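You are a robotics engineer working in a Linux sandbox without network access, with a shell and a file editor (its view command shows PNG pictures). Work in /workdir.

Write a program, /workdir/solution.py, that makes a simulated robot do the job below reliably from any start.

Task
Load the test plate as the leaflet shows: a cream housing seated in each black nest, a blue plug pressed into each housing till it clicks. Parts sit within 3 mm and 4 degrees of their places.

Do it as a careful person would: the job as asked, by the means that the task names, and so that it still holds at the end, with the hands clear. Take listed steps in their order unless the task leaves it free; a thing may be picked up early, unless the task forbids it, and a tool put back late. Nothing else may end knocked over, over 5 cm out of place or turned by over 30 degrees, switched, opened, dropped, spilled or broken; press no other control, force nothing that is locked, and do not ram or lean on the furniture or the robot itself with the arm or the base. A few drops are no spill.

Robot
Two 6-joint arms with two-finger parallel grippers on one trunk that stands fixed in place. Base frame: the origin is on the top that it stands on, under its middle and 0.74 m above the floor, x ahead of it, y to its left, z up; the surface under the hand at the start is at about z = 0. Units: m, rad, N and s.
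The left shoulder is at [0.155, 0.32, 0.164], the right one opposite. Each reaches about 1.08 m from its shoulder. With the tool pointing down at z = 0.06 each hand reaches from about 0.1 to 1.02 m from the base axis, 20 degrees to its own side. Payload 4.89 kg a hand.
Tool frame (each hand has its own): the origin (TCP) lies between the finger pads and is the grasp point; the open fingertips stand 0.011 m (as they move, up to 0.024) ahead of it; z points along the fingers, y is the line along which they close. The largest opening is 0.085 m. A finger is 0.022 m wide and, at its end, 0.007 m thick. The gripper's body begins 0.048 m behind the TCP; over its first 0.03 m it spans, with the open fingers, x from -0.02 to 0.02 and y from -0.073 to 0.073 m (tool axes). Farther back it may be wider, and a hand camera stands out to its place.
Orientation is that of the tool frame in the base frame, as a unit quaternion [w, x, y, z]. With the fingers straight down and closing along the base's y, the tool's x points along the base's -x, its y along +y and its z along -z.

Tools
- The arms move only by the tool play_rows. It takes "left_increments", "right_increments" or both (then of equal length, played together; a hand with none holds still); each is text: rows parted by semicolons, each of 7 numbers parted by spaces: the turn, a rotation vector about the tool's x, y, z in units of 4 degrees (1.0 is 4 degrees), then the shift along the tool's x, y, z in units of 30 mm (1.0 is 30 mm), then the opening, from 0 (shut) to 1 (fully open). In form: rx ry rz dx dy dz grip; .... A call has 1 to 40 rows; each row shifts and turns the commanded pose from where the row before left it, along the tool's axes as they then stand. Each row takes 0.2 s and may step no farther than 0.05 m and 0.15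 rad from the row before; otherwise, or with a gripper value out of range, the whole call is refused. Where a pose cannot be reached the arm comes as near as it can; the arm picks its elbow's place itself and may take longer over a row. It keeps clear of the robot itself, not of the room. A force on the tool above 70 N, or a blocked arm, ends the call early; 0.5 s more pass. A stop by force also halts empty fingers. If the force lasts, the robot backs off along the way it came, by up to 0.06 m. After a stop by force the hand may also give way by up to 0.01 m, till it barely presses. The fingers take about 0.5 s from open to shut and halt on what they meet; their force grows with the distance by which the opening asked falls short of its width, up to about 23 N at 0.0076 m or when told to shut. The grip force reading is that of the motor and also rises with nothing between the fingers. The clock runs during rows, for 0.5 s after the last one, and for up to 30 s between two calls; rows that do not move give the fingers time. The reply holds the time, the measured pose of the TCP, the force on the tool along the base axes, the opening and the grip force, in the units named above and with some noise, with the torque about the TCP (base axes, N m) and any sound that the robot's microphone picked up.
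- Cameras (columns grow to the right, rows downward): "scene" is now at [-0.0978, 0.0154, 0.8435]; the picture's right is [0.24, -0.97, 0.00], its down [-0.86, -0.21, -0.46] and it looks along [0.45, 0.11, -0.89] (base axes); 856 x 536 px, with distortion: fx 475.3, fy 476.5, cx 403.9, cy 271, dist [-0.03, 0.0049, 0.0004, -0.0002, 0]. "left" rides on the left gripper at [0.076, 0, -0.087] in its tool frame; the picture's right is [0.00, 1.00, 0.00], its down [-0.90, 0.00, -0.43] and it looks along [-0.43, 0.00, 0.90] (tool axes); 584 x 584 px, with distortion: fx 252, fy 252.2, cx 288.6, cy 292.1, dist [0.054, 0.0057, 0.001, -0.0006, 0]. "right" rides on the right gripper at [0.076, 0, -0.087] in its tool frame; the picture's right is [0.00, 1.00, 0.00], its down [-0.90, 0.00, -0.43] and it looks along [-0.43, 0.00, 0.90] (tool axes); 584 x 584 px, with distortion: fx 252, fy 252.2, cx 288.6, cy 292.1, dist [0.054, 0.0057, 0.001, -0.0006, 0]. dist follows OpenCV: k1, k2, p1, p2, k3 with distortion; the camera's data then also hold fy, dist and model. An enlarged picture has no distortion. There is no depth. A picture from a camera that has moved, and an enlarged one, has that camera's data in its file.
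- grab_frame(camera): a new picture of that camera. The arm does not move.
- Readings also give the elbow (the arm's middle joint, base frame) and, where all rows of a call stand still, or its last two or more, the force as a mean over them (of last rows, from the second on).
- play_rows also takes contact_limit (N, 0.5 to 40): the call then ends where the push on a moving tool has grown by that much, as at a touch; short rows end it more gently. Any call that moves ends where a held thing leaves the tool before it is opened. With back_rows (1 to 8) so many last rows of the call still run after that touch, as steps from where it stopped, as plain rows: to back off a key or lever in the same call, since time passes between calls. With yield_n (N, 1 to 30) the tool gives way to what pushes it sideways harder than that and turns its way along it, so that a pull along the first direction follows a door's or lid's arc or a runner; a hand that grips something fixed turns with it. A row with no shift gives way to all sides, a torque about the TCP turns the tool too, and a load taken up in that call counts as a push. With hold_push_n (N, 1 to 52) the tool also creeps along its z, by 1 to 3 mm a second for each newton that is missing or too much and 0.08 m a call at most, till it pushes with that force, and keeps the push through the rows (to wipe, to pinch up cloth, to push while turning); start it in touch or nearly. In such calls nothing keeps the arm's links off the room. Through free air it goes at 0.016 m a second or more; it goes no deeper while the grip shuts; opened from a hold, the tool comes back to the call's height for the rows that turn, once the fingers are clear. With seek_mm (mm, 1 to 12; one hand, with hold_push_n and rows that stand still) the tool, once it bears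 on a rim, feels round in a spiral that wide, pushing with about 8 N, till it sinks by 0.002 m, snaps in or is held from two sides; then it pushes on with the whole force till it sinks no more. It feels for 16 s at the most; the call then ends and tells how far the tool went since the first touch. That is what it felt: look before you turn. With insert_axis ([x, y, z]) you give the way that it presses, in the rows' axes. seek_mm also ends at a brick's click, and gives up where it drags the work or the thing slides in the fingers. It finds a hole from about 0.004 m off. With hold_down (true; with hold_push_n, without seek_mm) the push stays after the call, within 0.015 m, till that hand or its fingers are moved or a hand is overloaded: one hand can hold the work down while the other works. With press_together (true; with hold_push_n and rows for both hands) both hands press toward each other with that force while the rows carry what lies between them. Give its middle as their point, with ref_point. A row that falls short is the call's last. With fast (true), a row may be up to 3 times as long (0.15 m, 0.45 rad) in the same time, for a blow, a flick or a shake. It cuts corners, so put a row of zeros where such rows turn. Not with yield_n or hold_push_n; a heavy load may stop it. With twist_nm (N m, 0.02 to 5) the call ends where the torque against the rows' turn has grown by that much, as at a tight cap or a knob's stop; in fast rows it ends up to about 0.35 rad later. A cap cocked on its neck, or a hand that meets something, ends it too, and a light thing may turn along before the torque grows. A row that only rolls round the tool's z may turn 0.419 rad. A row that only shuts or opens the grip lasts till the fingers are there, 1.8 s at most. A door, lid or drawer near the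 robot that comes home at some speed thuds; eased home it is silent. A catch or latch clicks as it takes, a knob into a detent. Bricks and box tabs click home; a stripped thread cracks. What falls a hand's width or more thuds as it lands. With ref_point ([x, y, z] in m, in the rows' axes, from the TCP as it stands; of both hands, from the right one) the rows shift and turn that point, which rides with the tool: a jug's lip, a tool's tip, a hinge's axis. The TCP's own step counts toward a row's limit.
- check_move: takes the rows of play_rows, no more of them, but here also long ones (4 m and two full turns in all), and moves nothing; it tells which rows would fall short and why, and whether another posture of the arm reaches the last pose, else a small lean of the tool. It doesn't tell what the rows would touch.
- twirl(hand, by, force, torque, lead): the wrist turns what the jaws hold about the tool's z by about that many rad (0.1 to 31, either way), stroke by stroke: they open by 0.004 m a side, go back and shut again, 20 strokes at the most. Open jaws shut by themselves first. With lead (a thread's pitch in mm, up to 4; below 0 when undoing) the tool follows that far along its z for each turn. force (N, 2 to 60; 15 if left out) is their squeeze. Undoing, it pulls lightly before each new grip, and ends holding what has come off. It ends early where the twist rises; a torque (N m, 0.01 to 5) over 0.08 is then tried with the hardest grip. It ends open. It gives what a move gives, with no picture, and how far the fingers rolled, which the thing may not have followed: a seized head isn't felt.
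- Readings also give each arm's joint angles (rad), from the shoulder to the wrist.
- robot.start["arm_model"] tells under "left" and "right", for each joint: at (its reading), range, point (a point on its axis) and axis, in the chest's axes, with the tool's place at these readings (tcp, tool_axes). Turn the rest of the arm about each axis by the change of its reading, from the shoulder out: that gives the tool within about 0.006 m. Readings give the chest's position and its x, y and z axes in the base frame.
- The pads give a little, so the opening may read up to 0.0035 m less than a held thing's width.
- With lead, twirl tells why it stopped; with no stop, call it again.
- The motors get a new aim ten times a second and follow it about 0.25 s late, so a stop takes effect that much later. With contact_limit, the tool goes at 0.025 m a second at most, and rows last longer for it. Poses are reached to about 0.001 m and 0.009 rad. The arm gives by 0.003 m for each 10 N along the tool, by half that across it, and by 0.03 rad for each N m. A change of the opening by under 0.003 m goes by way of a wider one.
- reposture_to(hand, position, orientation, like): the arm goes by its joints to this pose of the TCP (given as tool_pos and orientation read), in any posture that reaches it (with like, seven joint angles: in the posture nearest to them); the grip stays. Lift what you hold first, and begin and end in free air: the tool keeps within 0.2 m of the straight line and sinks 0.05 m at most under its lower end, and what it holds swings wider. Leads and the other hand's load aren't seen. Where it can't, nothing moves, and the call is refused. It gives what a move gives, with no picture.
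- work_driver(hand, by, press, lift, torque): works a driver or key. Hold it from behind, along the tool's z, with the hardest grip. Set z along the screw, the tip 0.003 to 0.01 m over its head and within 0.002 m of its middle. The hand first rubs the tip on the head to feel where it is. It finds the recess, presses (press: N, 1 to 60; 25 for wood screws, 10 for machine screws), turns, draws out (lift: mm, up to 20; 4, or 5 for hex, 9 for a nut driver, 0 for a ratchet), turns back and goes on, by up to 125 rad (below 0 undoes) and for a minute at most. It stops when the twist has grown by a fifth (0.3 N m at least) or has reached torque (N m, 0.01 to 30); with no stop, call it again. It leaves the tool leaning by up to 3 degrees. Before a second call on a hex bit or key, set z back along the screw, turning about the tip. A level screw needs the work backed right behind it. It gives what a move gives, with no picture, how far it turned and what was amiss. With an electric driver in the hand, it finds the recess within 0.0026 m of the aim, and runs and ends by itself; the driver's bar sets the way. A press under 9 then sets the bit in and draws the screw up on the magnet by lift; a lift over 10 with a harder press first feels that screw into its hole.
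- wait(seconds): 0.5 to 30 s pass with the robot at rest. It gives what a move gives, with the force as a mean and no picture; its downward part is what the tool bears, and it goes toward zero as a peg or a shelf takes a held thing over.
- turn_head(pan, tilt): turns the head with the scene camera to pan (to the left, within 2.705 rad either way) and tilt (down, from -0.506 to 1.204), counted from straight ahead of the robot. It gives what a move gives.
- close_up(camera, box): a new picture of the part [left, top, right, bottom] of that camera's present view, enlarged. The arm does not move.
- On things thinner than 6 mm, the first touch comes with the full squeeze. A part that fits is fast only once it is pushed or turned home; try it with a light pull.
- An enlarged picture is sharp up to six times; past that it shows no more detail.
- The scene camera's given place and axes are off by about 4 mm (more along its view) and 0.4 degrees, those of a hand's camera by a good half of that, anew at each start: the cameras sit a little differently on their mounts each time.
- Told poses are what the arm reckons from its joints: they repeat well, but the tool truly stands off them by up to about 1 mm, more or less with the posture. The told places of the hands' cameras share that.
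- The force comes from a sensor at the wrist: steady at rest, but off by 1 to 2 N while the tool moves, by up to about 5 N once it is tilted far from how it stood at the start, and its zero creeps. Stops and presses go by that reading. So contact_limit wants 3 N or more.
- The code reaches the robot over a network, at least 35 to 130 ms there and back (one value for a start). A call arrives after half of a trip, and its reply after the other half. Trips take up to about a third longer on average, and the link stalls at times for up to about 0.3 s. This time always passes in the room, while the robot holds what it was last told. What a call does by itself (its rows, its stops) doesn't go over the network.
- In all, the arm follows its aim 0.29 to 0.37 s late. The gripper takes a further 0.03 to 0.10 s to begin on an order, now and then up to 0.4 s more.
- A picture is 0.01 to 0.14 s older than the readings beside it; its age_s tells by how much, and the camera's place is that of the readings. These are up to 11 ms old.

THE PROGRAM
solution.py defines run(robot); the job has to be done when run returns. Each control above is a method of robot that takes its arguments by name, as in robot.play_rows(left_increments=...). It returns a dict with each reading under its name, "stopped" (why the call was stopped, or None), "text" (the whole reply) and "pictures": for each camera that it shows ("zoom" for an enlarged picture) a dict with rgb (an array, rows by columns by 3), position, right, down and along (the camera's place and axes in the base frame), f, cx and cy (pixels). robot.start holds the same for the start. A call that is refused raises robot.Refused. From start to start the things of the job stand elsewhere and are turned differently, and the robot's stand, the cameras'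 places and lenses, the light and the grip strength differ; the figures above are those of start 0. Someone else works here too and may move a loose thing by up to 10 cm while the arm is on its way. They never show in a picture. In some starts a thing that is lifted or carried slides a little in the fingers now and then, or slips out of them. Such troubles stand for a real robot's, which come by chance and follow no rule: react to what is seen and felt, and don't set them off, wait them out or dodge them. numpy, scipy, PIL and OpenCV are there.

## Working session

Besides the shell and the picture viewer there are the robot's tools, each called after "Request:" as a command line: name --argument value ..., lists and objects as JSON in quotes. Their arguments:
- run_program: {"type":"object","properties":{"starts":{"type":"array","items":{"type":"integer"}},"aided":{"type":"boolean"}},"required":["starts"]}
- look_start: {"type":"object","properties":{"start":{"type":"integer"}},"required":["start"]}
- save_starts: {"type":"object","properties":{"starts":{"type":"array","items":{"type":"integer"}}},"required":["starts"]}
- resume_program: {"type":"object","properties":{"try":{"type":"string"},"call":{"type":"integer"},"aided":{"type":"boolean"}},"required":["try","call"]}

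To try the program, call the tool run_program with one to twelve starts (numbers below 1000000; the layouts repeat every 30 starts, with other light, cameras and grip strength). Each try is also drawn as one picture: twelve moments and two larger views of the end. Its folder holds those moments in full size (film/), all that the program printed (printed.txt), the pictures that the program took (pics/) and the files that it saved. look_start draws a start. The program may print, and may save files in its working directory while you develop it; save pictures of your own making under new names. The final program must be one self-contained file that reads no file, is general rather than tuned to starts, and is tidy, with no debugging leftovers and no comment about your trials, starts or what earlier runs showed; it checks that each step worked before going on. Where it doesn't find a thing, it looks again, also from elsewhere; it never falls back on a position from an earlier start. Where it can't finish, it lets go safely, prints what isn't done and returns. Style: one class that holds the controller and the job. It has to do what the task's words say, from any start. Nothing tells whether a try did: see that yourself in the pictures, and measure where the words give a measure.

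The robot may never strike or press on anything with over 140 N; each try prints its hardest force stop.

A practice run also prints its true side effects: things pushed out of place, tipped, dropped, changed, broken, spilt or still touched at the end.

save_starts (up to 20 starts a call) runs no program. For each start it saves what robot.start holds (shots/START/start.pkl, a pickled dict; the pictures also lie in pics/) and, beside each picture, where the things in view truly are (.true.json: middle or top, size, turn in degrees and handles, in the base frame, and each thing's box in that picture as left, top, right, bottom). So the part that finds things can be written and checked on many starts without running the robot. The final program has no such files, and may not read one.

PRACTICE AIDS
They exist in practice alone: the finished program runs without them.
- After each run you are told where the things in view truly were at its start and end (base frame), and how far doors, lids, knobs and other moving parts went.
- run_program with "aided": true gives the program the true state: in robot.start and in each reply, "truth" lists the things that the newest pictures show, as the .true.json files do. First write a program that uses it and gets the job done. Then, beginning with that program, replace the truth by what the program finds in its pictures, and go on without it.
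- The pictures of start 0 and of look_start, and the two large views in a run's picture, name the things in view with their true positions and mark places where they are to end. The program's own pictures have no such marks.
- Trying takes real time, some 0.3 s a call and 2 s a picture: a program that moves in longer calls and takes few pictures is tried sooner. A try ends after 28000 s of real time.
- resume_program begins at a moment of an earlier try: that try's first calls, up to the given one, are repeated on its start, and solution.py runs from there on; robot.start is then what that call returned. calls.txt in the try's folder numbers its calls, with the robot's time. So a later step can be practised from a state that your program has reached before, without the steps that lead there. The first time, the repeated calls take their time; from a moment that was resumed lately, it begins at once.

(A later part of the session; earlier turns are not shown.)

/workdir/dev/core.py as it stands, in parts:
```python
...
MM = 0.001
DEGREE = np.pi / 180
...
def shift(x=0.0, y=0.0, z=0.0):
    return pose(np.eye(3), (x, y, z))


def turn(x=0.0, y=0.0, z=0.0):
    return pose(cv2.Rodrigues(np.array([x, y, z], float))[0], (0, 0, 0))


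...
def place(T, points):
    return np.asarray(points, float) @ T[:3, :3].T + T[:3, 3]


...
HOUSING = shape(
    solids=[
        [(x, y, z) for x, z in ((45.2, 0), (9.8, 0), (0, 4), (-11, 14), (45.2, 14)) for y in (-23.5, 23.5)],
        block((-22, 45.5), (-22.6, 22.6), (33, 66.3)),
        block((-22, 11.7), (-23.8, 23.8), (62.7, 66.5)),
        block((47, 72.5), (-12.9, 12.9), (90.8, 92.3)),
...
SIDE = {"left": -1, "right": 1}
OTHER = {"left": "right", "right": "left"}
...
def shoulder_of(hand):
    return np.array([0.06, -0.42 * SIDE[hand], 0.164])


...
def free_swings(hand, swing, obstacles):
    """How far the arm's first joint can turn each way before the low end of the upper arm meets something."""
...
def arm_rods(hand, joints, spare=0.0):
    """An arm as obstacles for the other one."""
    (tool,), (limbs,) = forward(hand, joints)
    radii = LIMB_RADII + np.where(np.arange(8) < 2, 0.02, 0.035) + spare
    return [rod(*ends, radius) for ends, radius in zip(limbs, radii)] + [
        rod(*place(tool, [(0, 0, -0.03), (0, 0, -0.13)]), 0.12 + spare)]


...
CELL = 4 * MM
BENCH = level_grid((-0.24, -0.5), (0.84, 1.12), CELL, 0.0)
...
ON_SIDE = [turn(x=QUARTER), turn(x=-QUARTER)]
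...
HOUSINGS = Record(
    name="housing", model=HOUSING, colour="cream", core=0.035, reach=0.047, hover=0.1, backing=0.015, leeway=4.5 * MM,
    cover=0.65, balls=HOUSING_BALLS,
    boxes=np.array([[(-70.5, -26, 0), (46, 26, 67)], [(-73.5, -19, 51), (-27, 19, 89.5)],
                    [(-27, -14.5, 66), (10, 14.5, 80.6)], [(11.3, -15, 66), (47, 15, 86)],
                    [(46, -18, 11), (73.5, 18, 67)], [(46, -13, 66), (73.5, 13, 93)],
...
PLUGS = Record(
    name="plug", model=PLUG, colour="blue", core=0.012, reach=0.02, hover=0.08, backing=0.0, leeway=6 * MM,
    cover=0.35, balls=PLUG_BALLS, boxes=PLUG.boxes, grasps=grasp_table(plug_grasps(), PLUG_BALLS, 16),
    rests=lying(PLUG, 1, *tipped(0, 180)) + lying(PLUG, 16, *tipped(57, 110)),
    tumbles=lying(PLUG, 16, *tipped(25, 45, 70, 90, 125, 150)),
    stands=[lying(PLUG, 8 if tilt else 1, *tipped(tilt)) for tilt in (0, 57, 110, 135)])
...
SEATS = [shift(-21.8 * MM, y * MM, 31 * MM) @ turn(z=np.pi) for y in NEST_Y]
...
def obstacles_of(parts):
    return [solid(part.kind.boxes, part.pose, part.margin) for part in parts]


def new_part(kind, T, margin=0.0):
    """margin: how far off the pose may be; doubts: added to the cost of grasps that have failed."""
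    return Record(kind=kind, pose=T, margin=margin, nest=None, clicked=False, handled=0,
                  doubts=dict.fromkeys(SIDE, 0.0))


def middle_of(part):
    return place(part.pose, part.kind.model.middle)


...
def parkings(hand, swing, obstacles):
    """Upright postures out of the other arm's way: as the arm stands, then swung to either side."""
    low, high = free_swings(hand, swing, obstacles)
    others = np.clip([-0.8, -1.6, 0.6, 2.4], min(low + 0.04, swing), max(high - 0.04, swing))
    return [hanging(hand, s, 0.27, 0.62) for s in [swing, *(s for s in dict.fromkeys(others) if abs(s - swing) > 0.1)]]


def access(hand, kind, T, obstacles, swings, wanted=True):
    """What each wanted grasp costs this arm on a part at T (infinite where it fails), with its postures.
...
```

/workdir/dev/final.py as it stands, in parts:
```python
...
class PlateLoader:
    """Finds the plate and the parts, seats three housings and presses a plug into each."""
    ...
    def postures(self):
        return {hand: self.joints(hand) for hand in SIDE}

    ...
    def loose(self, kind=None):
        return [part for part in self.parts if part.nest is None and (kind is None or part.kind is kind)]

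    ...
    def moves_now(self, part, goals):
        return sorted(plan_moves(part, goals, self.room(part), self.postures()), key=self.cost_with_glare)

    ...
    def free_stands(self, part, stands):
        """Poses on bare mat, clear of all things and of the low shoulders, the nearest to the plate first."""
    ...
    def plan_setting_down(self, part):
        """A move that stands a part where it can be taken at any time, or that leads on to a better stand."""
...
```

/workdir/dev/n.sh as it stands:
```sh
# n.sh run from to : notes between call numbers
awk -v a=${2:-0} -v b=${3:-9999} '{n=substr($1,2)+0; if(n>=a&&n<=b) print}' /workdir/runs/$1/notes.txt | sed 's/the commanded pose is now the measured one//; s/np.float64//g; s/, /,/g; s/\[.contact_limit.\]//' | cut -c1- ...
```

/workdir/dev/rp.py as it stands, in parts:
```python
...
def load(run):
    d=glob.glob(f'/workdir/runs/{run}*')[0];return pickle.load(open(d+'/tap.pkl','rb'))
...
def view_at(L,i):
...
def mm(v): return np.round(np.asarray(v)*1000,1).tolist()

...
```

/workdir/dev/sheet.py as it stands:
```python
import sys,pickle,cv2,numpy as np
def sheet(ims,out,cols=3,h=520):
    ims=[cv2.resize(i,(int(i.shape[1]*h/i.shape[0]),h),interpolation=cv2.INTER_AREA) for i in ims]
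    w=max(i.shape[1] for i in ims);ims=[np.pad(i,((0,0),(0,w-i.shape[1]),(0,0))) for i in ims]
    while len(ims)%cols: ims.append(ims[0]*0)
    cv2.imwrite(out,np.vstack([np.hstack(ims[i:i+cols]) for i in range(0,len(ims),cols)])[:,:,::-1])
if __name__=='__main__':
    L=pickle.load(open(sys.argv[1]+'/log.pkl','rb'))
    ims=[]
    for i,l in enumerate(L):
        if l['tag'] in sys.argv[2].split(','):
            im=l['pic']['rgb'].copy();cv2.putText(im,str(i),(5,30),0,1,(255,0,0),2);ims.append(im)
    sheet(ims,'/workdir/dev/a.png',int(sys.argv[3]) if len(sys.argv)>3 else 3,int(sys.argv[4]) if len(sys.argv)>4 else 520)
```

Request:
run_program --starts '[105,108,109,112]' --aided true

```text
start 105: the program ran to its end; ended at 816 s after 297 calls; force stops 0; side effects: none; picture: runs/039_start105/film.png
truly, at the start (base frame, m): valve housing middle [0.16, 0.643, 0.06], turned -86.0 degrees; valve housing middle [0.534, 0.706, 0.052], turned 32.0 degrees; valve housing middle [0.412, 0.369, 0.052], turned -83.0 degrees; test plug middle [0.071, 0.201, 0.013], turned -25.0 degrees; test plug middle [0.431, 0.165, 0.013], turned 106.0 degrees; test plug middle [0.091, 0.134, 0.013], turned 60.0 degrees; retaining cap middle [0.338, -0.023, 0.012], turned 90.0 degrees; leaflet middle [0.576, 0.395, 0.133], turned -91.0 degrees; plug tray middle [0.278, 0.115, 0.006], turned -90.0 degrees; diaphragm middle [0.338, -0.09, 0.012], turned 90.0 degrees; retaining cap middle [0.268, -0.023, 0.012], turned 90.0 degrees; diaphragm tray middle [0.268, -0.055, 0.005], turned -90.0 degrees; diaphragm middle [0.268, -0.09, 0.012], turned 90.0 degrees; plunger middle [0.338, -0.17, 0.018], turned 90.0 degrees; retaining cap middle [0.198, -0.023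, 0.012], turned 90.0 degrees; pocket tray middle [0.257, 0.648, 0.011], turned -86.0 degrees
truly, at the end (base frame, m): valve housing middle [0.283, 0.474, 0.083], turned 180.0 degrees; valve housing middle [0.283, 0.366, 0.083], turned -180.0 degrees; valve housing middle [0.284, 0.254, 0.083], turned -179.0 degrees; test plug middle [0.288, 0.474, 0.116], turned 9.0 degrees; test plug middle [0.288, 0.366, 0.116], turned 114.0 degrees; test plug middle [0.289, 0.254, 0.116], turned 103.0 degrees
setback: no free way for the right arm
setback: the plug isn't held as it should be
setback: the plug can't be taken as planned
setback: the plug can't be taken as planned
setback: the housing has slipped out
setback: the plug has slipped out

start 108: the program ran to its end; ended at 1091 s after 397 calls; force stops 0; side effects: none; picture: runs/039_start108/film.png
truly, at the start (base frame, m): valve housing middle [0.153, 0.168, 0.052], turned -113.0 degrees; valve housing middle [0.356, 0.414, 0.06], turned -91.0 degrees; valve housing middle [0.453, 0.412, 0.06], turned -91.0 degrees; test plug middle [0.108, 0.002, 0.013], turned -40.0 degrees; test plug middle [0.195, -0.051, 0.013], turned 9.0 degrees; test plug middle [0.147, -0.127, 0.013], turned -7.0 degrees; pocket tray middle [0.356, 0.413, 0.011], turned -91.0 degrees; leaflet middle [0.607, 0.042, 0.133], turned -83.0 degrees; plug tray middle [0.328, -0.135, 0.006], turned -90.0 degrees
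truly, at the end (base frame, m): valve housing middle [0.333, 0.115, 0.083], turned 180.0 degrees; valve housing middle [0.334, 0.005, 0.083], turned 180.0 degrees; valve housing middle [0.333, 0.226, 0.083], turned -180.0 degrees; test plug middle [0.338, 0.115, 0.116], turned -40.0 degrees; test plug middle [0.339, 0.005, 0.116], turned 10.0 degrees; test plug middle [0.338, 0.226, 0.116], turned 102.0 degrees
setback: the housing has slipped out
setback: the hand doesn't get down to the housing
setback: the housing has slipped out
setback: the plug has slipped out

start 109: the program ran to its end; ended at 718 s after 229 calls; force stops 0; side effects: none; picture: runs/039_start109/film.png
truly, at the start (base frame, m): valve housing middle [0.208, 0.702, 0.06], turned -91.0 degrees; valve housing middle [0.305, 0.7, 0.06], turned -91.0 degrees; valve housing middle [0.402, 0.698, 0.06], turned -91.0 degrees; test plug middle [0.33, 0.226, 0.015], turned -120.0 degrees; test plug middle [0.208, 0.27, 0.013], turned 77.0 degrees; test plug middle [0.492, 0.23, 0.013], turned -101.0 degrees; leaflet middle [0.593, 0.525, 0.133], turned -93.0 degrees; retaining cap middle [0.388, 0.027, 0.012], turned 90.0 degrees; diaphragm middle [0.388, -0.04, 0.012], turned 90.0 degrees; plunger middle [0.388, -0.12, 0.018], turned 90.0 degrees; pocket tray middle [0.305, 0.698, 0.011], turned -91.0 degrees; retaining cap middle [0.318, 0.027, 0.012], turned 90.0 degrees; leaflet middle [0.612, -0.285, 0.133], turned -90.0 degrees; diaphragm middle [0.318, -0.04, 0.012], turned 90.0 degrees; diaphragm tray middle [0.318, -0.005, 0.005], turned -90.0 degrees; plunger middle [0.318, -0.12, 0.018], turned 90.0 degrees
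truly, at the end (base frame, m): valve housing middle [0.181, 0.541, 0.032], turned 41.0 degrees; valve housing middle [0.333, 0.417, 0.083], turned -180.0 degrees; valve housing middle [0.333, 0.523, 0.083], turned 180.0 degrees; test plug middle [0.33, 0.226, 0.015], turned -120.0 degrees; test plug middle [0.208, 0.27, 0.013], turned 77.0 degrees; test plug middle [0.492, 0.23, 0.013], turned -101.0 degrees
setback: the housing has slipped out
not done: no housing in nest 3
not done: no plug in nest 1
not done: no plug in nest 2
not done: no plug in nest 3

start 112: the program ran to its end; ended at 633 s after 245 calls; force stops 0; side effects: none; picture: runs/039_start112/film.png
truly, at the start (base frame, m): valve housing middle [0.108, 0.637, 0.06], turned -81.0 degrees; valve housing middle [0.203, 0.652, 0.06], turned -81.0 degrees; valve housing middle [0.299, 0.667, 0.06], turned -81.0 degrees; test plug middle [0.405, 0.392, 0.013], turned -114.0 degrees; test plug middle [0.121, 0.139, 0.013], turned -38.0 degrees; test plug middle [0.116, 0.261, 0.013], turned 8.0 degrees; retaining cap middle [0.338, -0.023, 0.012], turned 90.0 degrees; diaphragm middle [0.338, -0.09, 0.012], turned 90.0 degrees; plunger middle [0.338, -0.17, 0.018], turned 90.0 degrees; pocket tray middle [0.204, 0.65, 0.011], turned -81.0 degrees; retaining cap middle [0.268, -0.023, 0.012], turned 90.0 degrees; leaflet middle [0.56, 0.382, 0.133], turned -94.0 degrees; leaflet middle [0.562, -0.335, 0.133], turned -90.0 degrees; plug tray middle [0.278, 0.115, 0.006], turned -90.0 degrees; diaphragm tray middle [0.268, -0.055, 0.005], turned -90.0 degrees; diaphragm middle [0.268, -0.09, 0.012], turned 90.0 degrees
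truly, at the end (base frame, m): valve housing middle [0.283, 0.254, 0.083], turned 180.0 degrees; valve housing middle [0.283, 0.475, 0.083], turned 180.0 degrees; valve housing middle [0.284, 0.366, 0.083], turned 180.0 degrees; test plug middle [0.288, 0.475, 0.116], turned -115.0 degrees; test plug middle [0.288, 0.254, 0.116], turned 34.0 degrees; test plug middle [0.289, 0.366, 0.116], turned 75.0 degrees
setback: the housing has slipped out
setback: the plug has slipped out
```

```bash
cd /workdir && for s in 105 108 109 112; do echo == $s; sh dev/n.sh 039_start$s 0 9999 170 | grep -A5 -E "PUSH|INJECTED" | head -40; done; echo; sh dev/n.sh 039_start109 130 9999 170 | tail -40
```

```text
== 105
[94 t335] INJECTED DROP [381.0,170.7,164.4]
[95 t336] PLAY the housing has slipped out [408.2,207.0,151.3] [-0.8,0.4,0.9]
[95 t336] RECOVER RuntimeError: the housing has slipped out
[104 t348] identify [0.38,0.37]
[104 t348] found housing[431.1,314.5,51.8] y-114.3 t11.2 | err[2.1,-0.5,0.8] y-114.0 t11
[107 t374] again housing[429.3,315.6,51.4] y-114.6 t11.2 | err[0.3,0.6,0.4] y-114.0 t11 ([0.47],[])
[107 t374] PUSH left housing[429.3,315.6,51.4] y-114.6 t11.2 | err[0.3,0.6,0.4] y-114.0 t11 by [0.0,80.0,0.0] lean 20
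[108 t383]   grip 0.0
[116 t403] again housing[429.2,384.8,53.1] y-116.3 t11.5 | err[-0.8,-0.2,2.1] y-116.0 t11 ([0.52],[])
[119 t407] plate [305.6,363.7] -0.06 [0.71]
[119 t407] place housing[283.5,365.8,83.2] y-179.7 t0.0 | err[0.5,-0.2,0.2] y-180.0 t0 0.53 0.97
[119 t407] MOVE left housing [423.9,375.9] > 2 [283.7,253.7] cost 0.69 lean 11 g4 4.2s
--
[188 t572] INJECTED DROP [329.3,351.1,217.8]
[189 t573] PLAY the plug has slipped out [307.4,359.2,207.8] [-0.5,0.3,1.6]
[189 t573] RECOVER RuntimeError: the plug has slipped out
[199 t590] identify [0.0]
[204 t602] identify []
[207 t606] identify []
--
[220 t625] PUSH right plug[-64.4,253.5,13.3] y-65.8 t109.7 | err[0.6,0.5,0.3] y46.0 t111 by [80.0,0.0,0.0] lean 6
[222 t657]   grip 0.0
[231 t677] again plug[14.1,254.1,16.1] y69.5 t59.3 | err[0.1,0.1,1.1] y159.0 t59 ([0.24],[0.53,0.42,0.41]) ([0.74],[])
[231 t677] MOVE right plug [6.7,245.7] > 1 [288.4,365.8] cost 2.01 lean 30 g55 0.7s
[236 t684] again plug[14.7,253.3,16.1] y69.8 t59.9 | err[0.7,-0.7,1.1] y159.0 t59 ([0.57],[]) ([0.78],[])
[239 t692]   grip 0.018
== 108
[48 t139] INJECTED DROP [299.8,274.9,203.5]
[49 t140] PLAY the housing has slipped out [295.1,236.1,223.5] [0.3,0.3,0.0]
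[49 t140] RECOVER RuntimeError: the housing has slipped out
[58 t152] identify [0.39,0.41]
[58 t152] found housing[217.1,305.9,41.1] y59.2 t83.7 | err[0.1,-1.1,-1.9] y59.0 t86
[61 t185] again housing[219.3,304.1,50.1] y57.9 t84.9 | err[2.3,-2.9,7.1] y59.0 t86 ([0.42],[])
[61 t185] PUSH right housing[219.3,304.1,50.1] y57.9 t84.9 | err[2.3,-2.9,7.1] y59.0 t86 by [69.3,40.0,0.0] lean 20
[63 t204]   grip 0.0
[66 t215]   stop left [-55.8,-32.8,0.6] [-0.1,-0.9,0.7] [] 
[71 t230] again housing[219.5,319.6,46.0] y64.8 t85.9 | err[-0.5,0.6,1.0] y65.0 t87 ([0.53],[])
[74 t234] plate [353.9,116.0] -0.16 [0.67]
[74 t234] place housing[332.8,227.9,83.2] y-179.3 t0.0 | err[-1.2,0.9,0.2] y-179.0 t0 0.49 0.95
--
[176 t524] PUSH left housing[219.5,319.6,46.0] y64.8 t85.9 | err[-0.5,0.6,1.0] y65.0 t87 by [-69.3,-40.0,0.0] lean 37
[177 t541]   grip 0.0
[185 t564] again housing[163.8,282.5,32.1] y88.6 t88.0 | err[3.8,0.5,3.1] y88.0 t114 ([0.14],[0.36,0.36,0.21])
[185 t564] MOVE left housing [216.0,281.3] > None [652.2,380.0] cost 3.48 lean 32 g112 9.1s
[189 t583] again housing[164.7,282.5,33.4] y88.4 t92.2 | err[4.7,0.5,4.4] y88.0 t114 ([0.28],[0.33,0.33,0.33])
[191 t594]   stop left [-2.2,-21.9,35.3] [-1.4,-1.3,-2.1] [] 
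--
[234 t711] PUSH left housing[563.2,390.9,74.1] y-178.6 t89.7 | err[-1.8,-0.1,0.1] y-139.0 t90 by [-40.0,-69.3,0.0] lean 20
[235 t730]   grip 0.0
[243 t750] again housing[526.7,325.7,73.7] y165.9 t89.8 | err[-1.3,-0.3,-0.3] y-128.0 t90 ([0.54],[])
[243 t750] MOVE left housing [560.0,366.0] > None [560.0,440.0] cost 3.63 lean 30 g104 4.3s
[247 t761] again housing[527.3,325.8,73.2] y-162.2 t89.3 | err[-0.7,-0.2,-0.8] y-128.0 t90 ([0.47],[])
[250 t770]   grip 0.052
--
[329 t944] INJECTED DROP [226.5,-62.0,109.6]
[330 t946] PLAY the plug has slipped out [270.2,-60.4,132.6] [0.4,1.0,0.4]
[330 t946] RECOVER RuntimeError: the plug has slipped out
[339 t960] identify [0.38,0.37]
[339 t960] found plug[161.2,-156.3,11.6] y-0.2 t2.2 | err[-1.8,-0.3,-1.4] y6.0 t0
[343 t965] again plug[161.8,-155.8,14.0] y-0.2 t0.0 | err[-1.2,0.2,1.0] y6.0 t0 ([0.63],[]) ([0.83],[])
[343 t965] PUSH left plug[161.8,-155.8,14.0] y-0.2 t0.0 | err[-1.2,0.2,1.0] y6.0 t0 by [40.0,69.3,0.0] lean 6
[344 t997]   grip 0.0
[353 t1015] again plug[205.6,-102.4,14.0] y-0.5 t0.0 | err[-1.4,-0.4,1.0] y10.0 t0 ([0.58],[]) ([0.85],[])
[353 t1015] MOVE left plug [205.6,-102.4] > 2 [336.2,4.2] cost 0.23 lean 0 g5 0.6s
[358 t1021] again plug[206.2,-101.5,14.0] y-0.5 t0.0 | err[-0.8,0.5,1.0] y10.0 t0 ([0.61],[]) ([0.76],[])
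[361 t1029]   grip 0.0177
== 109
[56 t146] INJECTED DROP [303.3,529.9,207.7]
[57 t148] PLAY the housing has slipped out [308.5,508.9,210.1] [0.2,-0.2,-0.1]
[57 t148] RECOVER RuntimeError: the housing has slipped out
[67 t165] identify [0.39,0.39]
[67 t165] found housing[403.7,626.6,48.7] y1.6 t90.3 | err[-1.3,-1.4,1.7] y1.0 t92
[71 t204] again housing[404.5,628.4,48.5] y1.2 t89.3 | err[-0.5,0.4,1.5] y1.0 t92 ([0.44],[])
[71 t204] PUSH left housing[404.5,628.4,48.5] y1.2 t89.3 | err[-0.5,0.4,1.5] y1.0 t92 by [20.0,-34.6,0.0] lean 6
[72 t213]   grip 0.0
[80 t229] again housing[410.3,609.3,49.3] y13.1 t81.1 | err[-0.7,-0.7,2.3] y13.0 t81 ([0.08],[0.51,0.48,0.29])
[80 t229] MOVE left housing [303.5,698.0] > 1 [332.6,416.1] cost 0.34 lean 1 g4 8.3s
[84 t246] again housing[301.7,704.6,59.8] y-92.2 t0.5 | err[-0.3,-0.4,-0.2] y-92.0 t0 ([0.38],[0.49,0.31,0.27])
[87 t258]   grip 0.0488
--
[140 t401] PUSH left housing[410.9,609.4,49.2] y13.0 t80.8 | err[-0.1,-0.6,2.2] y13.0 t81 by [-34.6,20.0,0.0] lean 6
[142 t420]   grip 0.0
[150 t439] again housing[380.3,632.7,49.4] y9.5 t88.8 | err[-0.7,-0.3,2.4] y9.0 t90 ([0.4],[0.38,0.38,0.18])
[150 t439] NO MOVE
[150 t439] PUSH left housing[380.3,632.7,49.4] y9.5 t88.8 | err[-0.7,-0.3,2.4] y9.0 t90 by [-34.6,-20.0,0.0] lean 6
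[151 t463]   grip 0.0
[159 t480] again housing[351.1,610.8,47.6] y13.9 t80.6 | err[-0.9,-0.2,1.6] y14.0 t81 ([0.47],[])
[159 t480] NO MOVE
[159 t480] PUSH left housing[351.1,610.8,47.6] y13.9 t80.6 | err[-0.9,-0.2,1.6] y14.0 t81 by [-80.0,0.0,0.0] lean 6
[160 t494]   grip 0.0
[163 t503]   stop left [60.9,0.6,-0.1] [0.3,0.0,0.2] [] 
[168 t510] again housing[336.4,607.1,47.8] y14.7 t81.1 | err[-0.6,0.1,2.8] y15.0 t81 ([0.46],[])
[168 t510] NO MOVE
[168 t510] PUSH left housing[336.4,607.1,47.8] y14.7 t81.1 | err[-0.6,0.1,2.8] y15.0 t81 by [-80.0,0.0,0.0] lean 6
[169 t525]   grip 0.0
[177 t544] again housing[262.0,600.3,46.2] y17.4 t81.3 | err[-0.0,-0.7,1.2] y17.0 t82 ([0.51],[])
[177 t544] NO MOVE
[177 t544] PUSH left housing[262.0,600.3,46.2] y17.4 t81.3 | err[-0.0,-0.7,1.2] y17.0 t82 by [-80.0,0.0,0.0] lean 6
[178 t557]   grip 0.0
[186 t578] again housing[200.8,565.6,34.9] y35.3 t92.2 | err[0.8,0.6,-0.1] y35.0 t94 ([0.05],[0.42,0.2,0.13])
[186 t578] NO MOVE
[186 t578] PUSH left housing[200.8,565.6,34.9] y35.3 t92.2 | err[0.8,0.6,-0.1] y35.0 t94 by [-69.3,-40.0,0.0] lean 37
[187 t592]   grip 0.0
[189 t599]   stop left [3.2,3.0,5.4] [0.9,1.4,1.0] [] 
[194 t607] again housing[200.0,565.2,35.8] y35.9 t92.3 | err[-0.0,1.2,0.8] y36.0 t94 ([0.45],[])
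[194 t607] NO MOVE
[194 t607] PUSH left housing[200.0,565.2,35.8] y35.9 t92.3 | err[-0.0,1.2,0.8] y36.0 t94 by [-69.3,-40.0,0.0] lean 37
== 112
[47 t137] INJECTED DROP [195.2,587.5,131.1]
[48 t139] PLAY the housing has slipped out [189.5,575.2,131.7] [0.3,0.4,-0.5]
[48 t139] RECOVER RuntimeError: the housing has slipped out
[57 t151] identify [0.3,0.43]
[57 t151] found housing[212.9,608.7,70.6] y-126.0 t9.3 | err[-1.1,-0.3,-0.4] y-126.0 t9
[60 t179] again housing[213.3,607.7,73.9] y-124.9 t12.4 | err[-0.7,-1.3,2.9] y-126.0 t9 ([0.43],[])
[60 t179] PUSH left housing[213.3,607.7,73.9] y-124.9 t12.4 | err[-0.7,-1.3,2.9] y-126.0 t9 by [-40.0,69.3,0.0] lean 20
[61 t197]   grip 0.0
[69 t218] again housing[179.4,672.5,70.6] y-135.0 t9.4 | err[-0.6,0.5,-1.4] y-135.0 t9 ([0.47],[])
[69 t218] MOVE left housing [171.1,670.4] > 0 [280.8,473.8] cost 0.85 lean 24 g118 3.5s
[73 t227] again housing[179.6,672.0,71.9] y-135.0 t9.4 | err[-0.4,0.0,-0.1] y-135.0 t9 ([0.58],[])
[76 t236]   grip 0.0488
--
[176 t485] INJECTED DROP [268.9,201.9,163.0]
[177 t487] PLAY the plug has slipped out [281.9,236.6,184.5] [0.6,-0.9,-0.5]
[177 t487] RECOVER RuntimeError: the plug has slipped out
[187 t508] identify [0.45]
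[187 t508] found plug[273.6,115.2,18.0] y-0.0 t2.6 | err[-0.4,0.2,1.0] y14.0 t0
[191 t512] again plug[274.5,115.7,14.0] y-0.0 t0.0 | err[0.5,0.7,-3.0] y14.0 t0 ([0.56],[]) ([0.77],[])
[191 t512] PUSH left plug[274.5,115.7,14.0] y-0.0 t0.0 | err[0.5,0.7,-3.0] y14.0 t0 by [80.0,0.0,0.0] lean 6
[192 t544]   grip 0.0
[201 t561] again plug[352.2,119.1,14.0] y-0.1 t0.0 | err[1.2,0.1,-3.0] y33.0 t0 ([0.49],[]) ([0.74],[])
[201 t561] MOVE left plug [352.2,119.1] > 2 [286.4,253.7] cost 0.27 lean 0 g5 0.6s
[206 t567] again plug[352.9,118.8,14.0] y-0.1 t0.0 | err[1.9,-0.2,-3.0] y33.0 t0 ([0.49],[]) ([0.75],[])
[209 t574]   grip 0.0175

[159 t480] again housing[351.1,610.8,47.6] y13.9 t80.6 | err[-0.9,-0.2,1.6] y14.0 t81 ([0.47],[])
[159 t480] NO MOVE
[159 t480] PUSH left housing[351.1,610.8,47.6] y13.9 t80.6 | err[-0.9,-0.2,1.6] y14.0 t81 by [-80.0,0.0,0.0] lean 6
[160 t494]   grip 0.0
[163 t503]   stop left [60.9,0.6,-0.1] [0.3,0.0,0.2] [] 
[168 t510] again housing[336.4,607.1,47.8] y14.7 t81.1 | err[-0.6,0.1,2.8] y15.0 t81 ([0.46],[])
[168 t510] NO MOVE
[168 t510] PUSH left housing[336.4,607.1,47.8] y14.7 t81.1 | err[-0.6,0.1,2.8] y15.0 t81 by [-80.0,0.0,0.0] lean 6
[169 t525]   grip 0.0
[177 t544] again housing[262.0,600.3,46.2] y17.4 t81.3 | err[-0.0,-0.7,1.2] y17.0 t82 ([0.51],[])
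[177 t544] NO MOVE
[177 t544] PUSH left housing[262.0,600.3,46.2] y17.4 t81.3 | err[-0.0,-0.7,1.2] y17.0 t82 by [-80.0,0.0,0.0] lean 6
[178 t557]   grip 0.0
[186 t578] again housing[200.8,565.6,34.9] y35.3 t92.2 | err[0.8,0.6,-0.1] y35.0 t94 ([0.05],[0.42,0.2,0.13])
[186 t578] NO MOVE
[186 t578] PUSH left housing[200.8,565.6,34.9] y35.3 t92.2 | err[0.8,0.6,-0.1] y35.0 t94 by [-69.3,-40.0,0.0] lean 37
[187 t592]   grip 0.0
[189 t599]   stop left [3.2,3.0,5.4] [0.9,1.4,1.0] [] 
[194 t607] again housing[200.0,565.2,35.8] y35.9 t92.3 | err[-0.0,1.2,0.8] y36.0 t94 ([0.45],[])
[194 t607] NO MOVE
[194 t607] PUSH left housing[200.0,565.2,35.8] y35.9 t92.3 | err[-0.0,1.2,0.8] y36.0 t94 by [-69.3,-40.0,0.0] lean 37
[195 t619]   grip 0.0
[197 t626]   stop left [0.9,1.3,1.6] [1.3,1.0,0.9] [] 
[202 t634] again housing[200.1,565.1,35.7] y35.7 t92.1 | err[0.1,1.1,0.7] y36.0 t94 ([0.45],[])
[202 t634] NO MOVE
[202 t634] PUSH left housing[200.1,565.1,35.7] y35.7 t92.1 | err[0.1,1.1,0.7] y36.0 t94 by [-69.3,-40.0,0.0] lean 37
[203 t642]   grip 0.0
[205 t649]   stop left [-0.2,0.8,1.4] [1.4,0.6,0.1] [] 
[210 t657] again housing[199.7,564.6,35.8] y35.8 t92.6 | err[0.7,0.6,0.8] y36.0 t94 ([0.46],[])
[210 t657] NO MOVE
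[210 t657] PUSH left housing[199.7,564.6,35.8] y35.8 t92.6 | err[0.7,0.6,0.8] y36.0 t94 by [-69.3,-40.0,0.0] lean 37
[211 t665]   grip 0.0
[214 t675]   stop left [33.5,19.6,0.5] [1.0,0.4,-0.4] [] 
[219 t682] again housing[182.2,542.2,40.8] y42.5 t93.9 | err[2.2,0.2,8.8] y42.0 t94 ([0.4],[0.35,0.35,0.21])
[219 t682] NO MOVE
[219 t682] PUSH left housing[182.2,542.2,40.8] y42.5 t93.9 | err[2.2,0.2,8.8] y42.0 t94 by [-30.0,-52.0,0.0] lean 20
[220 t695]   grip 0.0
[223 t704]   stop left [24.9,44.4,-0.0] [0.4,0.9,-0.6] [] 
[228 t711] again housing[180.5,541.8,33.3] y41.5 t93.0 | err[-0.5,0.8,1.3] y41.0 t94 ([0.39],[0.48,0.24,0.16])
[228 t711] NO MOVE
```

View /workdir/runs/039_start109/film.png

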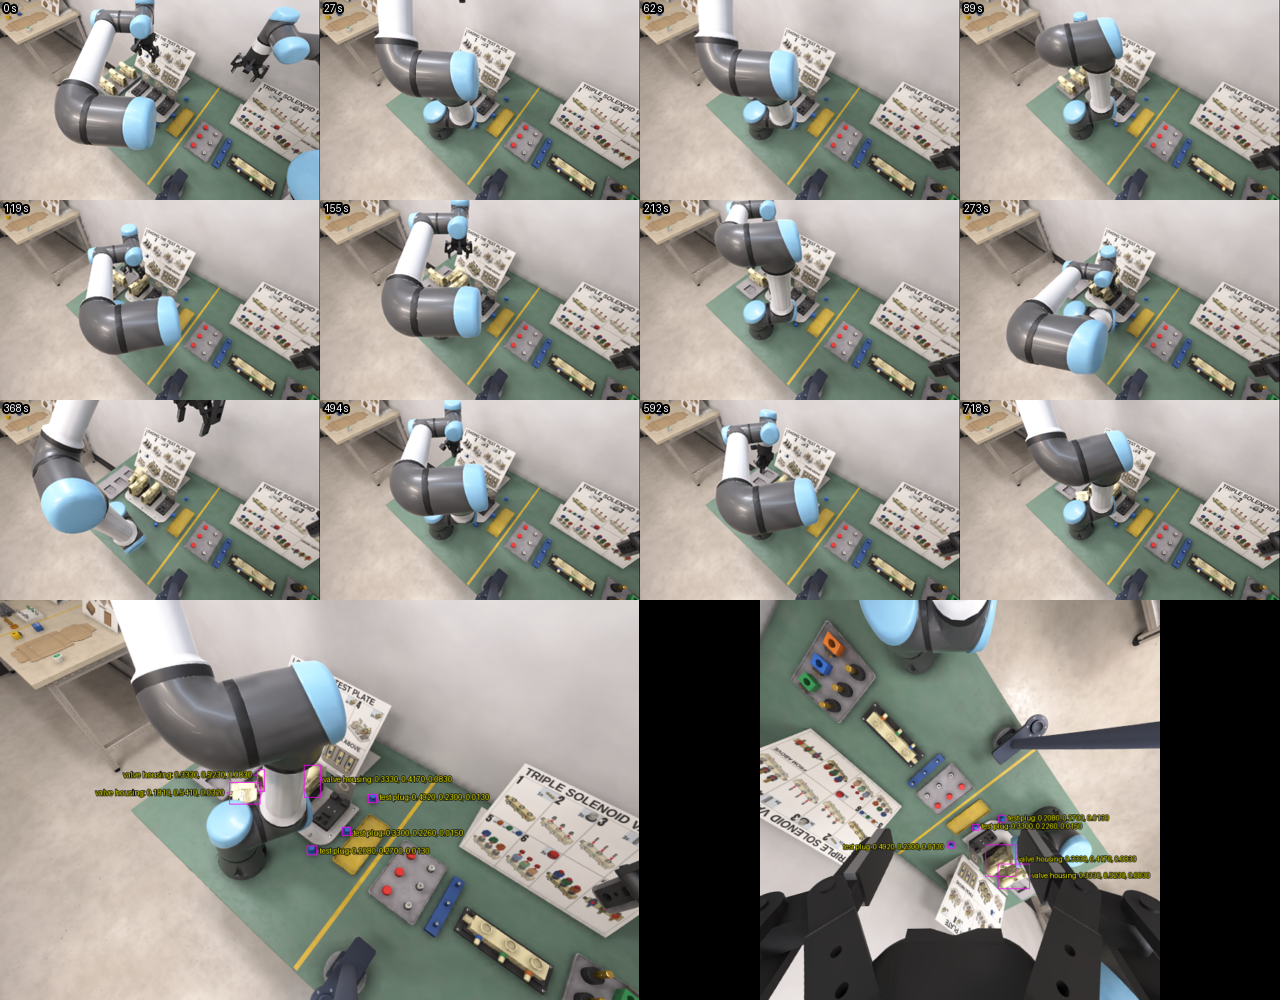

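```bash
cd /workdir/dev && cat mkst.py; cat w17.py; ls ../runs/039_start109/ ../runs/039_start109/pics | head -80
```

```text
# post-survey states with true part poses, one per layout
exec(open('rp.py').read())
import os
best={}
for d in sorted(glob.glob('/workdir/runs/03[1-8]*')):
    if os.path.exists(d+'/tap.pkl') and os.path.exists(d+'/notes.txt') and 'leaflet [' in open(d+'/notes.txt').read(): best[int(d.split('start')[1])%30]=d
os.makedirs('lay',exist_ok=True)
for k in sorted(best)[int(sys.argv[1])::2]:
    L=pickle.load(open(best[k]+'/tap.pkl','rb'))
    N=open(best[k]+'/notes.txt').read().split('\n');last=int([l for l in N if 'leaflet [' in l][-1].split()[0][1:])
    I=[i for i,(n,a,r) in enumerate(L[:last+1]) if n=='grab_frame'];views=[view_at(L,i) for i in I]
    j=PlateLoader(Record(start=state(L,I[-1])));j.surveyed=j.map_bench(views)
    T={}
    for v in views:
        for t in v.truth:
            if t['name'] in('valve housing','test plug') and not any(length(np.subtract(t['centre'],c))<.01 for c in T): T[tuple(t['centre'])]=t
    parts=[('housing',hpose(t)) if 'valve' in t['name'] else ('plug',shift(*t['centre'])@shift(z=-.013)) for t in T.values()]
    d={a:v for a,v in vars(j).items() if a!='robot'};d['reading']={a:v for a,v in d['reading'].items() if a not in('pictures','truth')};d['true']=parts
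    pickle.dump(d,open(f'lay/{k}.pkl','wb'));print(k,best[k][14:],j.surveyed,len(parts),flush=True)
exec(open('rp.py').read())
import time
for name,pt in (('034_start108_112',(.32,.32)),('dry_29_1',None)):
    j=job_of(name);part=min(j.parts,key=lambda p:length(middle_of(p)[:2]-pt)) if pt else j.loose()[0];part.margin=MM
    kind=part.kind;print(name,mm(middle_of(part)),np.round(part.pose[2,:3],2),[(p.kind.name,mm(middle_of(p)[:2])) for p in j.loose()])
    for rank,st in enumerate(kind.stands):
        S=j.free_stands(part,st);M=j.moves_now(part,S)
        on=[bool(plan_moves(new_part(kind,m.goal),shift(*middle_of(new_part(kind,m.goal))[:2])@np.vstack(kind.stands[:rank]),j.room(part),j.postures())) for m in M[:40:2]] if rank else []
        print(' rank',rank,'stands',len(S),len({tuple(np.round(place(T,kind.model.middle)[:2],2)) for T in S}),'moves',len(M),[(m.hand[0],round(m.cost,1),mm(m.goal[:2,3])) for m in M[:3]],'onward',sum(on),flush=True)
../runs/039_start109/:
calls.txt
film
film.png
notes.txt
pics
printed.txt
solution.py
tap.pkl

../runs/039_start109/pics:
000_left.json
000_left.png
000_right.json
000_right.png
000_scene.json
000_scene.png
008_left.json
008_left.png
012_left.json
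012_left.png
014_scene.json
014_scene.png
019_right.json
019_right.png
023_right.json
023_right.png
028_left.json
028_left.png
032_left.json
032_left.png
033_zoom.json
033_zoom.png
037_left.json
037_left.png
038_zoom.json
038_zoom.png
044_left.json
044_left.png
053_left.json
053_left.png
062_left.json
062_left.png
066_left.json
066_left.png
081_left.json
081_left.png
086_right.json
086_right.png
091_left.json
091_left.png
102_left.json
102_left.png
107_left.json
107_left.png
115_left.json
115_left.png
123_left.json
123_left.png
128_left.json
128_left.png
132_right.json
132_right.png
133_zoom.json
133_zoom.png
138_left.json
138_left.png
139_zoom.json
139_zoom.png
142_left.json
142_left.png
143_zoom.json
143_zoom.png
146_left.json
146_left.png
150_left.json
150_left.png
151_zoom.json
151_zoom.png
156_left.json
```

```bash
cd /workdir/dev && cat > w19.py <<'EOF'
exec(open('rp.py').read())
import time
def make(k):
    d=pickle.load(open(f'/workdir/dev/lay/{k}.pkl','rb'));true=d.pop('true');j=PlateLoader(Record(start=d['reading']));vars(j).update(d);j.mats={}
    j.parts=[new_part(HOUSINGS if n=='housing' else PLUGS,T,MM) for n,T in true];return j
j=make(19);H=j.loose(HOUSINGS)
for n in (0,1): H[n].pose=j.plate@SEATS[n];H[n].nest=n
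p=H[2]
L=load('039_start109');v=view_at(L,[i for i,(n,a,r) in enumerate(L[:229]) if n=='grab_frame'][-1]);cv2.imwrite('a.png',v.rgb[...,::-1])
for c,yaw in (((403,627,48.5),1.2),((351,611,47.6),14),((262,600,46),17),((200,565,35),35),((180,541,33),41)):
  for side in (0,1):
    p.pose=shift(*np.array(c)*MM)@turn(z=yaw*DEGREE)@ON_SIDE[side]@shift(*-HOUSING.middle)
    room=j.room(p);out=[]
    for h in SIDE:
        o=OTHER[h];pk=parkings(o,j.postures()[o][0],room+obstacles_of([p]))
        for q in pk[:2]:
            a=access(h,HOUSINGS,p.pose,room+arm_rods(o,q),free_swings(h,j.postures()[h][0],room+obstacles_of([p])))
            out.append(int(np.isfinite(a.cost).sum()))
    r=[]
    for rank,st in enumerate(HOUSINGS.stands):
        S=j.free_stands(p,st);M=j.moves_now(p,S);r.append((len(S),len(M)))
    t=time.time();m=j.plan_setting_down(p)
    print(c,side,'grasps',out,'stands/moves',r,'plan',m and (m.hand,mm(m.goal[:2,3]),round(m.cost,1)),f'{time.time()-t:.0f}s',flush=True)
EOF
timeout 550 python w19.py
```

```text
(403, 627, 48.5) 0 grasps [4, 4, 0, 0] stands/moves [(40, 0), (34, 0), (12, 3)] plan None 6s
(403, 627, 48.5) 1 grasps [0, 0, 0, 0] stands/moves [(40, 0), (34, 0), (12, 0)] plan None 3s
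(351, 611, 47.6) 0 grasps [4, 4, 0, 0] stands/moves [(40, 0), (34, 0), (12, 12)] plan None 7s
(351, 611, 47.6) 1 grasps [0, 0, 0, 0] stands/moves [(40, 0), (34, 0), (12, 0)] plan None 1s
(262, 600, 46) 0 grasps [0, 0, 0, 0] stands/moves [(40, 0), (34, 0), (12, 0)] plan None 1s
(262, 600, 46) 1 grasps [0, 0, 0, 0] stands/moves [(40, 0), (34, 0), (12, 0)] plan None 2s
(200, 565, 35) 0 grasps [0, 0, 0, 0] stands/moves [(40, 0), (34, 0), (12, 0)] plan None 1s
(200, 565, 35) 1 grasps [0, 0, 0, 0] stands/moves [(40, 0), (34, 0), (12, 0)] plan None 1s
(180, 541, 33) 0 grasps [0, 0, 0, 0] stands/moves [(40, 0), (34, 0), (12, 0)] plan None 2s
(180, 541, 33) 1 grasps [0, 0, 0, 0] stands/moves [(40, 0), (34, 0), (12, 0)] plan None 2s
```

View /workdir/dev/a.png

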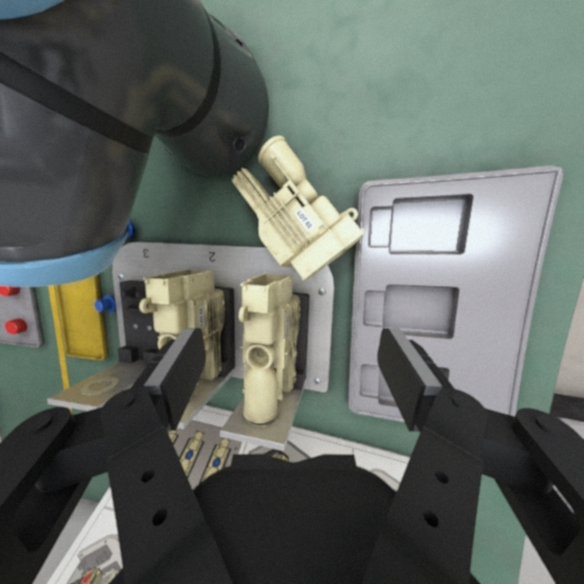

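```bash
cd /workdir/dev && cat > w20.py <<'EOF'
exec(open('w19.py').read().split('j=make(19)')[0])
ims=[]
for k in (19,15,18,22,0,7):
    j=make(k);H=j.loose(HOUSINGS)
    for n in (0,1): H[n].pose=j.plate@SEATS[n];H[n].nest=n
    p=H[2];im=np.zeros(j.bare.shape+(3,),np.uint8);im[j.allowed]=60;im[j.bare]=(80,160,80)
    px=lambda q:tuple(np.int32((np.array(q[:2])-BENCH[0,0,:2])/CELL))
    print(k,BENCH[0,0],BENCH[-1,-1],CELL,[len(j.free_stands(p,st)) for st in HOUSINGS.stands])
    for h in SIDE: cv2.circle(im,px(shoulder_of(h)),int(.29/CELL),(0,0,255),1);cv2.circle(im,px(shoulder_of(h)),int(.075/CELL),(0,0,255),-1)
    for T in j.free_stands(p,HOUSINGS.stands[2]): cv2.circle(im,px(place(T,HOUSING.middle)),2,(255,255,255),-1)
    for q in j.parts: cv2.circle(im,px(middle_of(q)),3,(255,100,0),-1)
    ims.append(cv2.resize(im,None,fx=1.2,fy=1.2,interpolation=cv2.INTER_NEAREST))
cv2.imwrite('a.png',np.hstack(ims))
EOF
timeout 550 python w20.py
```

```text
19 [-0.24 -0.5   0.  ] [0.836 1.116 0.   ] 0.004 [40, 34, 12]
15 [-0.24 -0.5   0.  ] [0.836 1.116 0.   ] 0.004 [39, 38, 16]
18 [-0.24 -0.5   0.  ] [0.836 1.116 0.   ] 0.004 [57, 56, 36]
22 [-0.24 -0.5   0.  ] [0.836 1.116 0.   ] 0.004 [90, 74, 36]
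0 [-0.24 -0.5   0.  ] [0.836 1.116 0.   ] 0.004 [66, 60, 4]
7 [-0.24 -0.5   0.  ] [0.836 1.116 0.   ] 0.004 [58, 56, 8]
```

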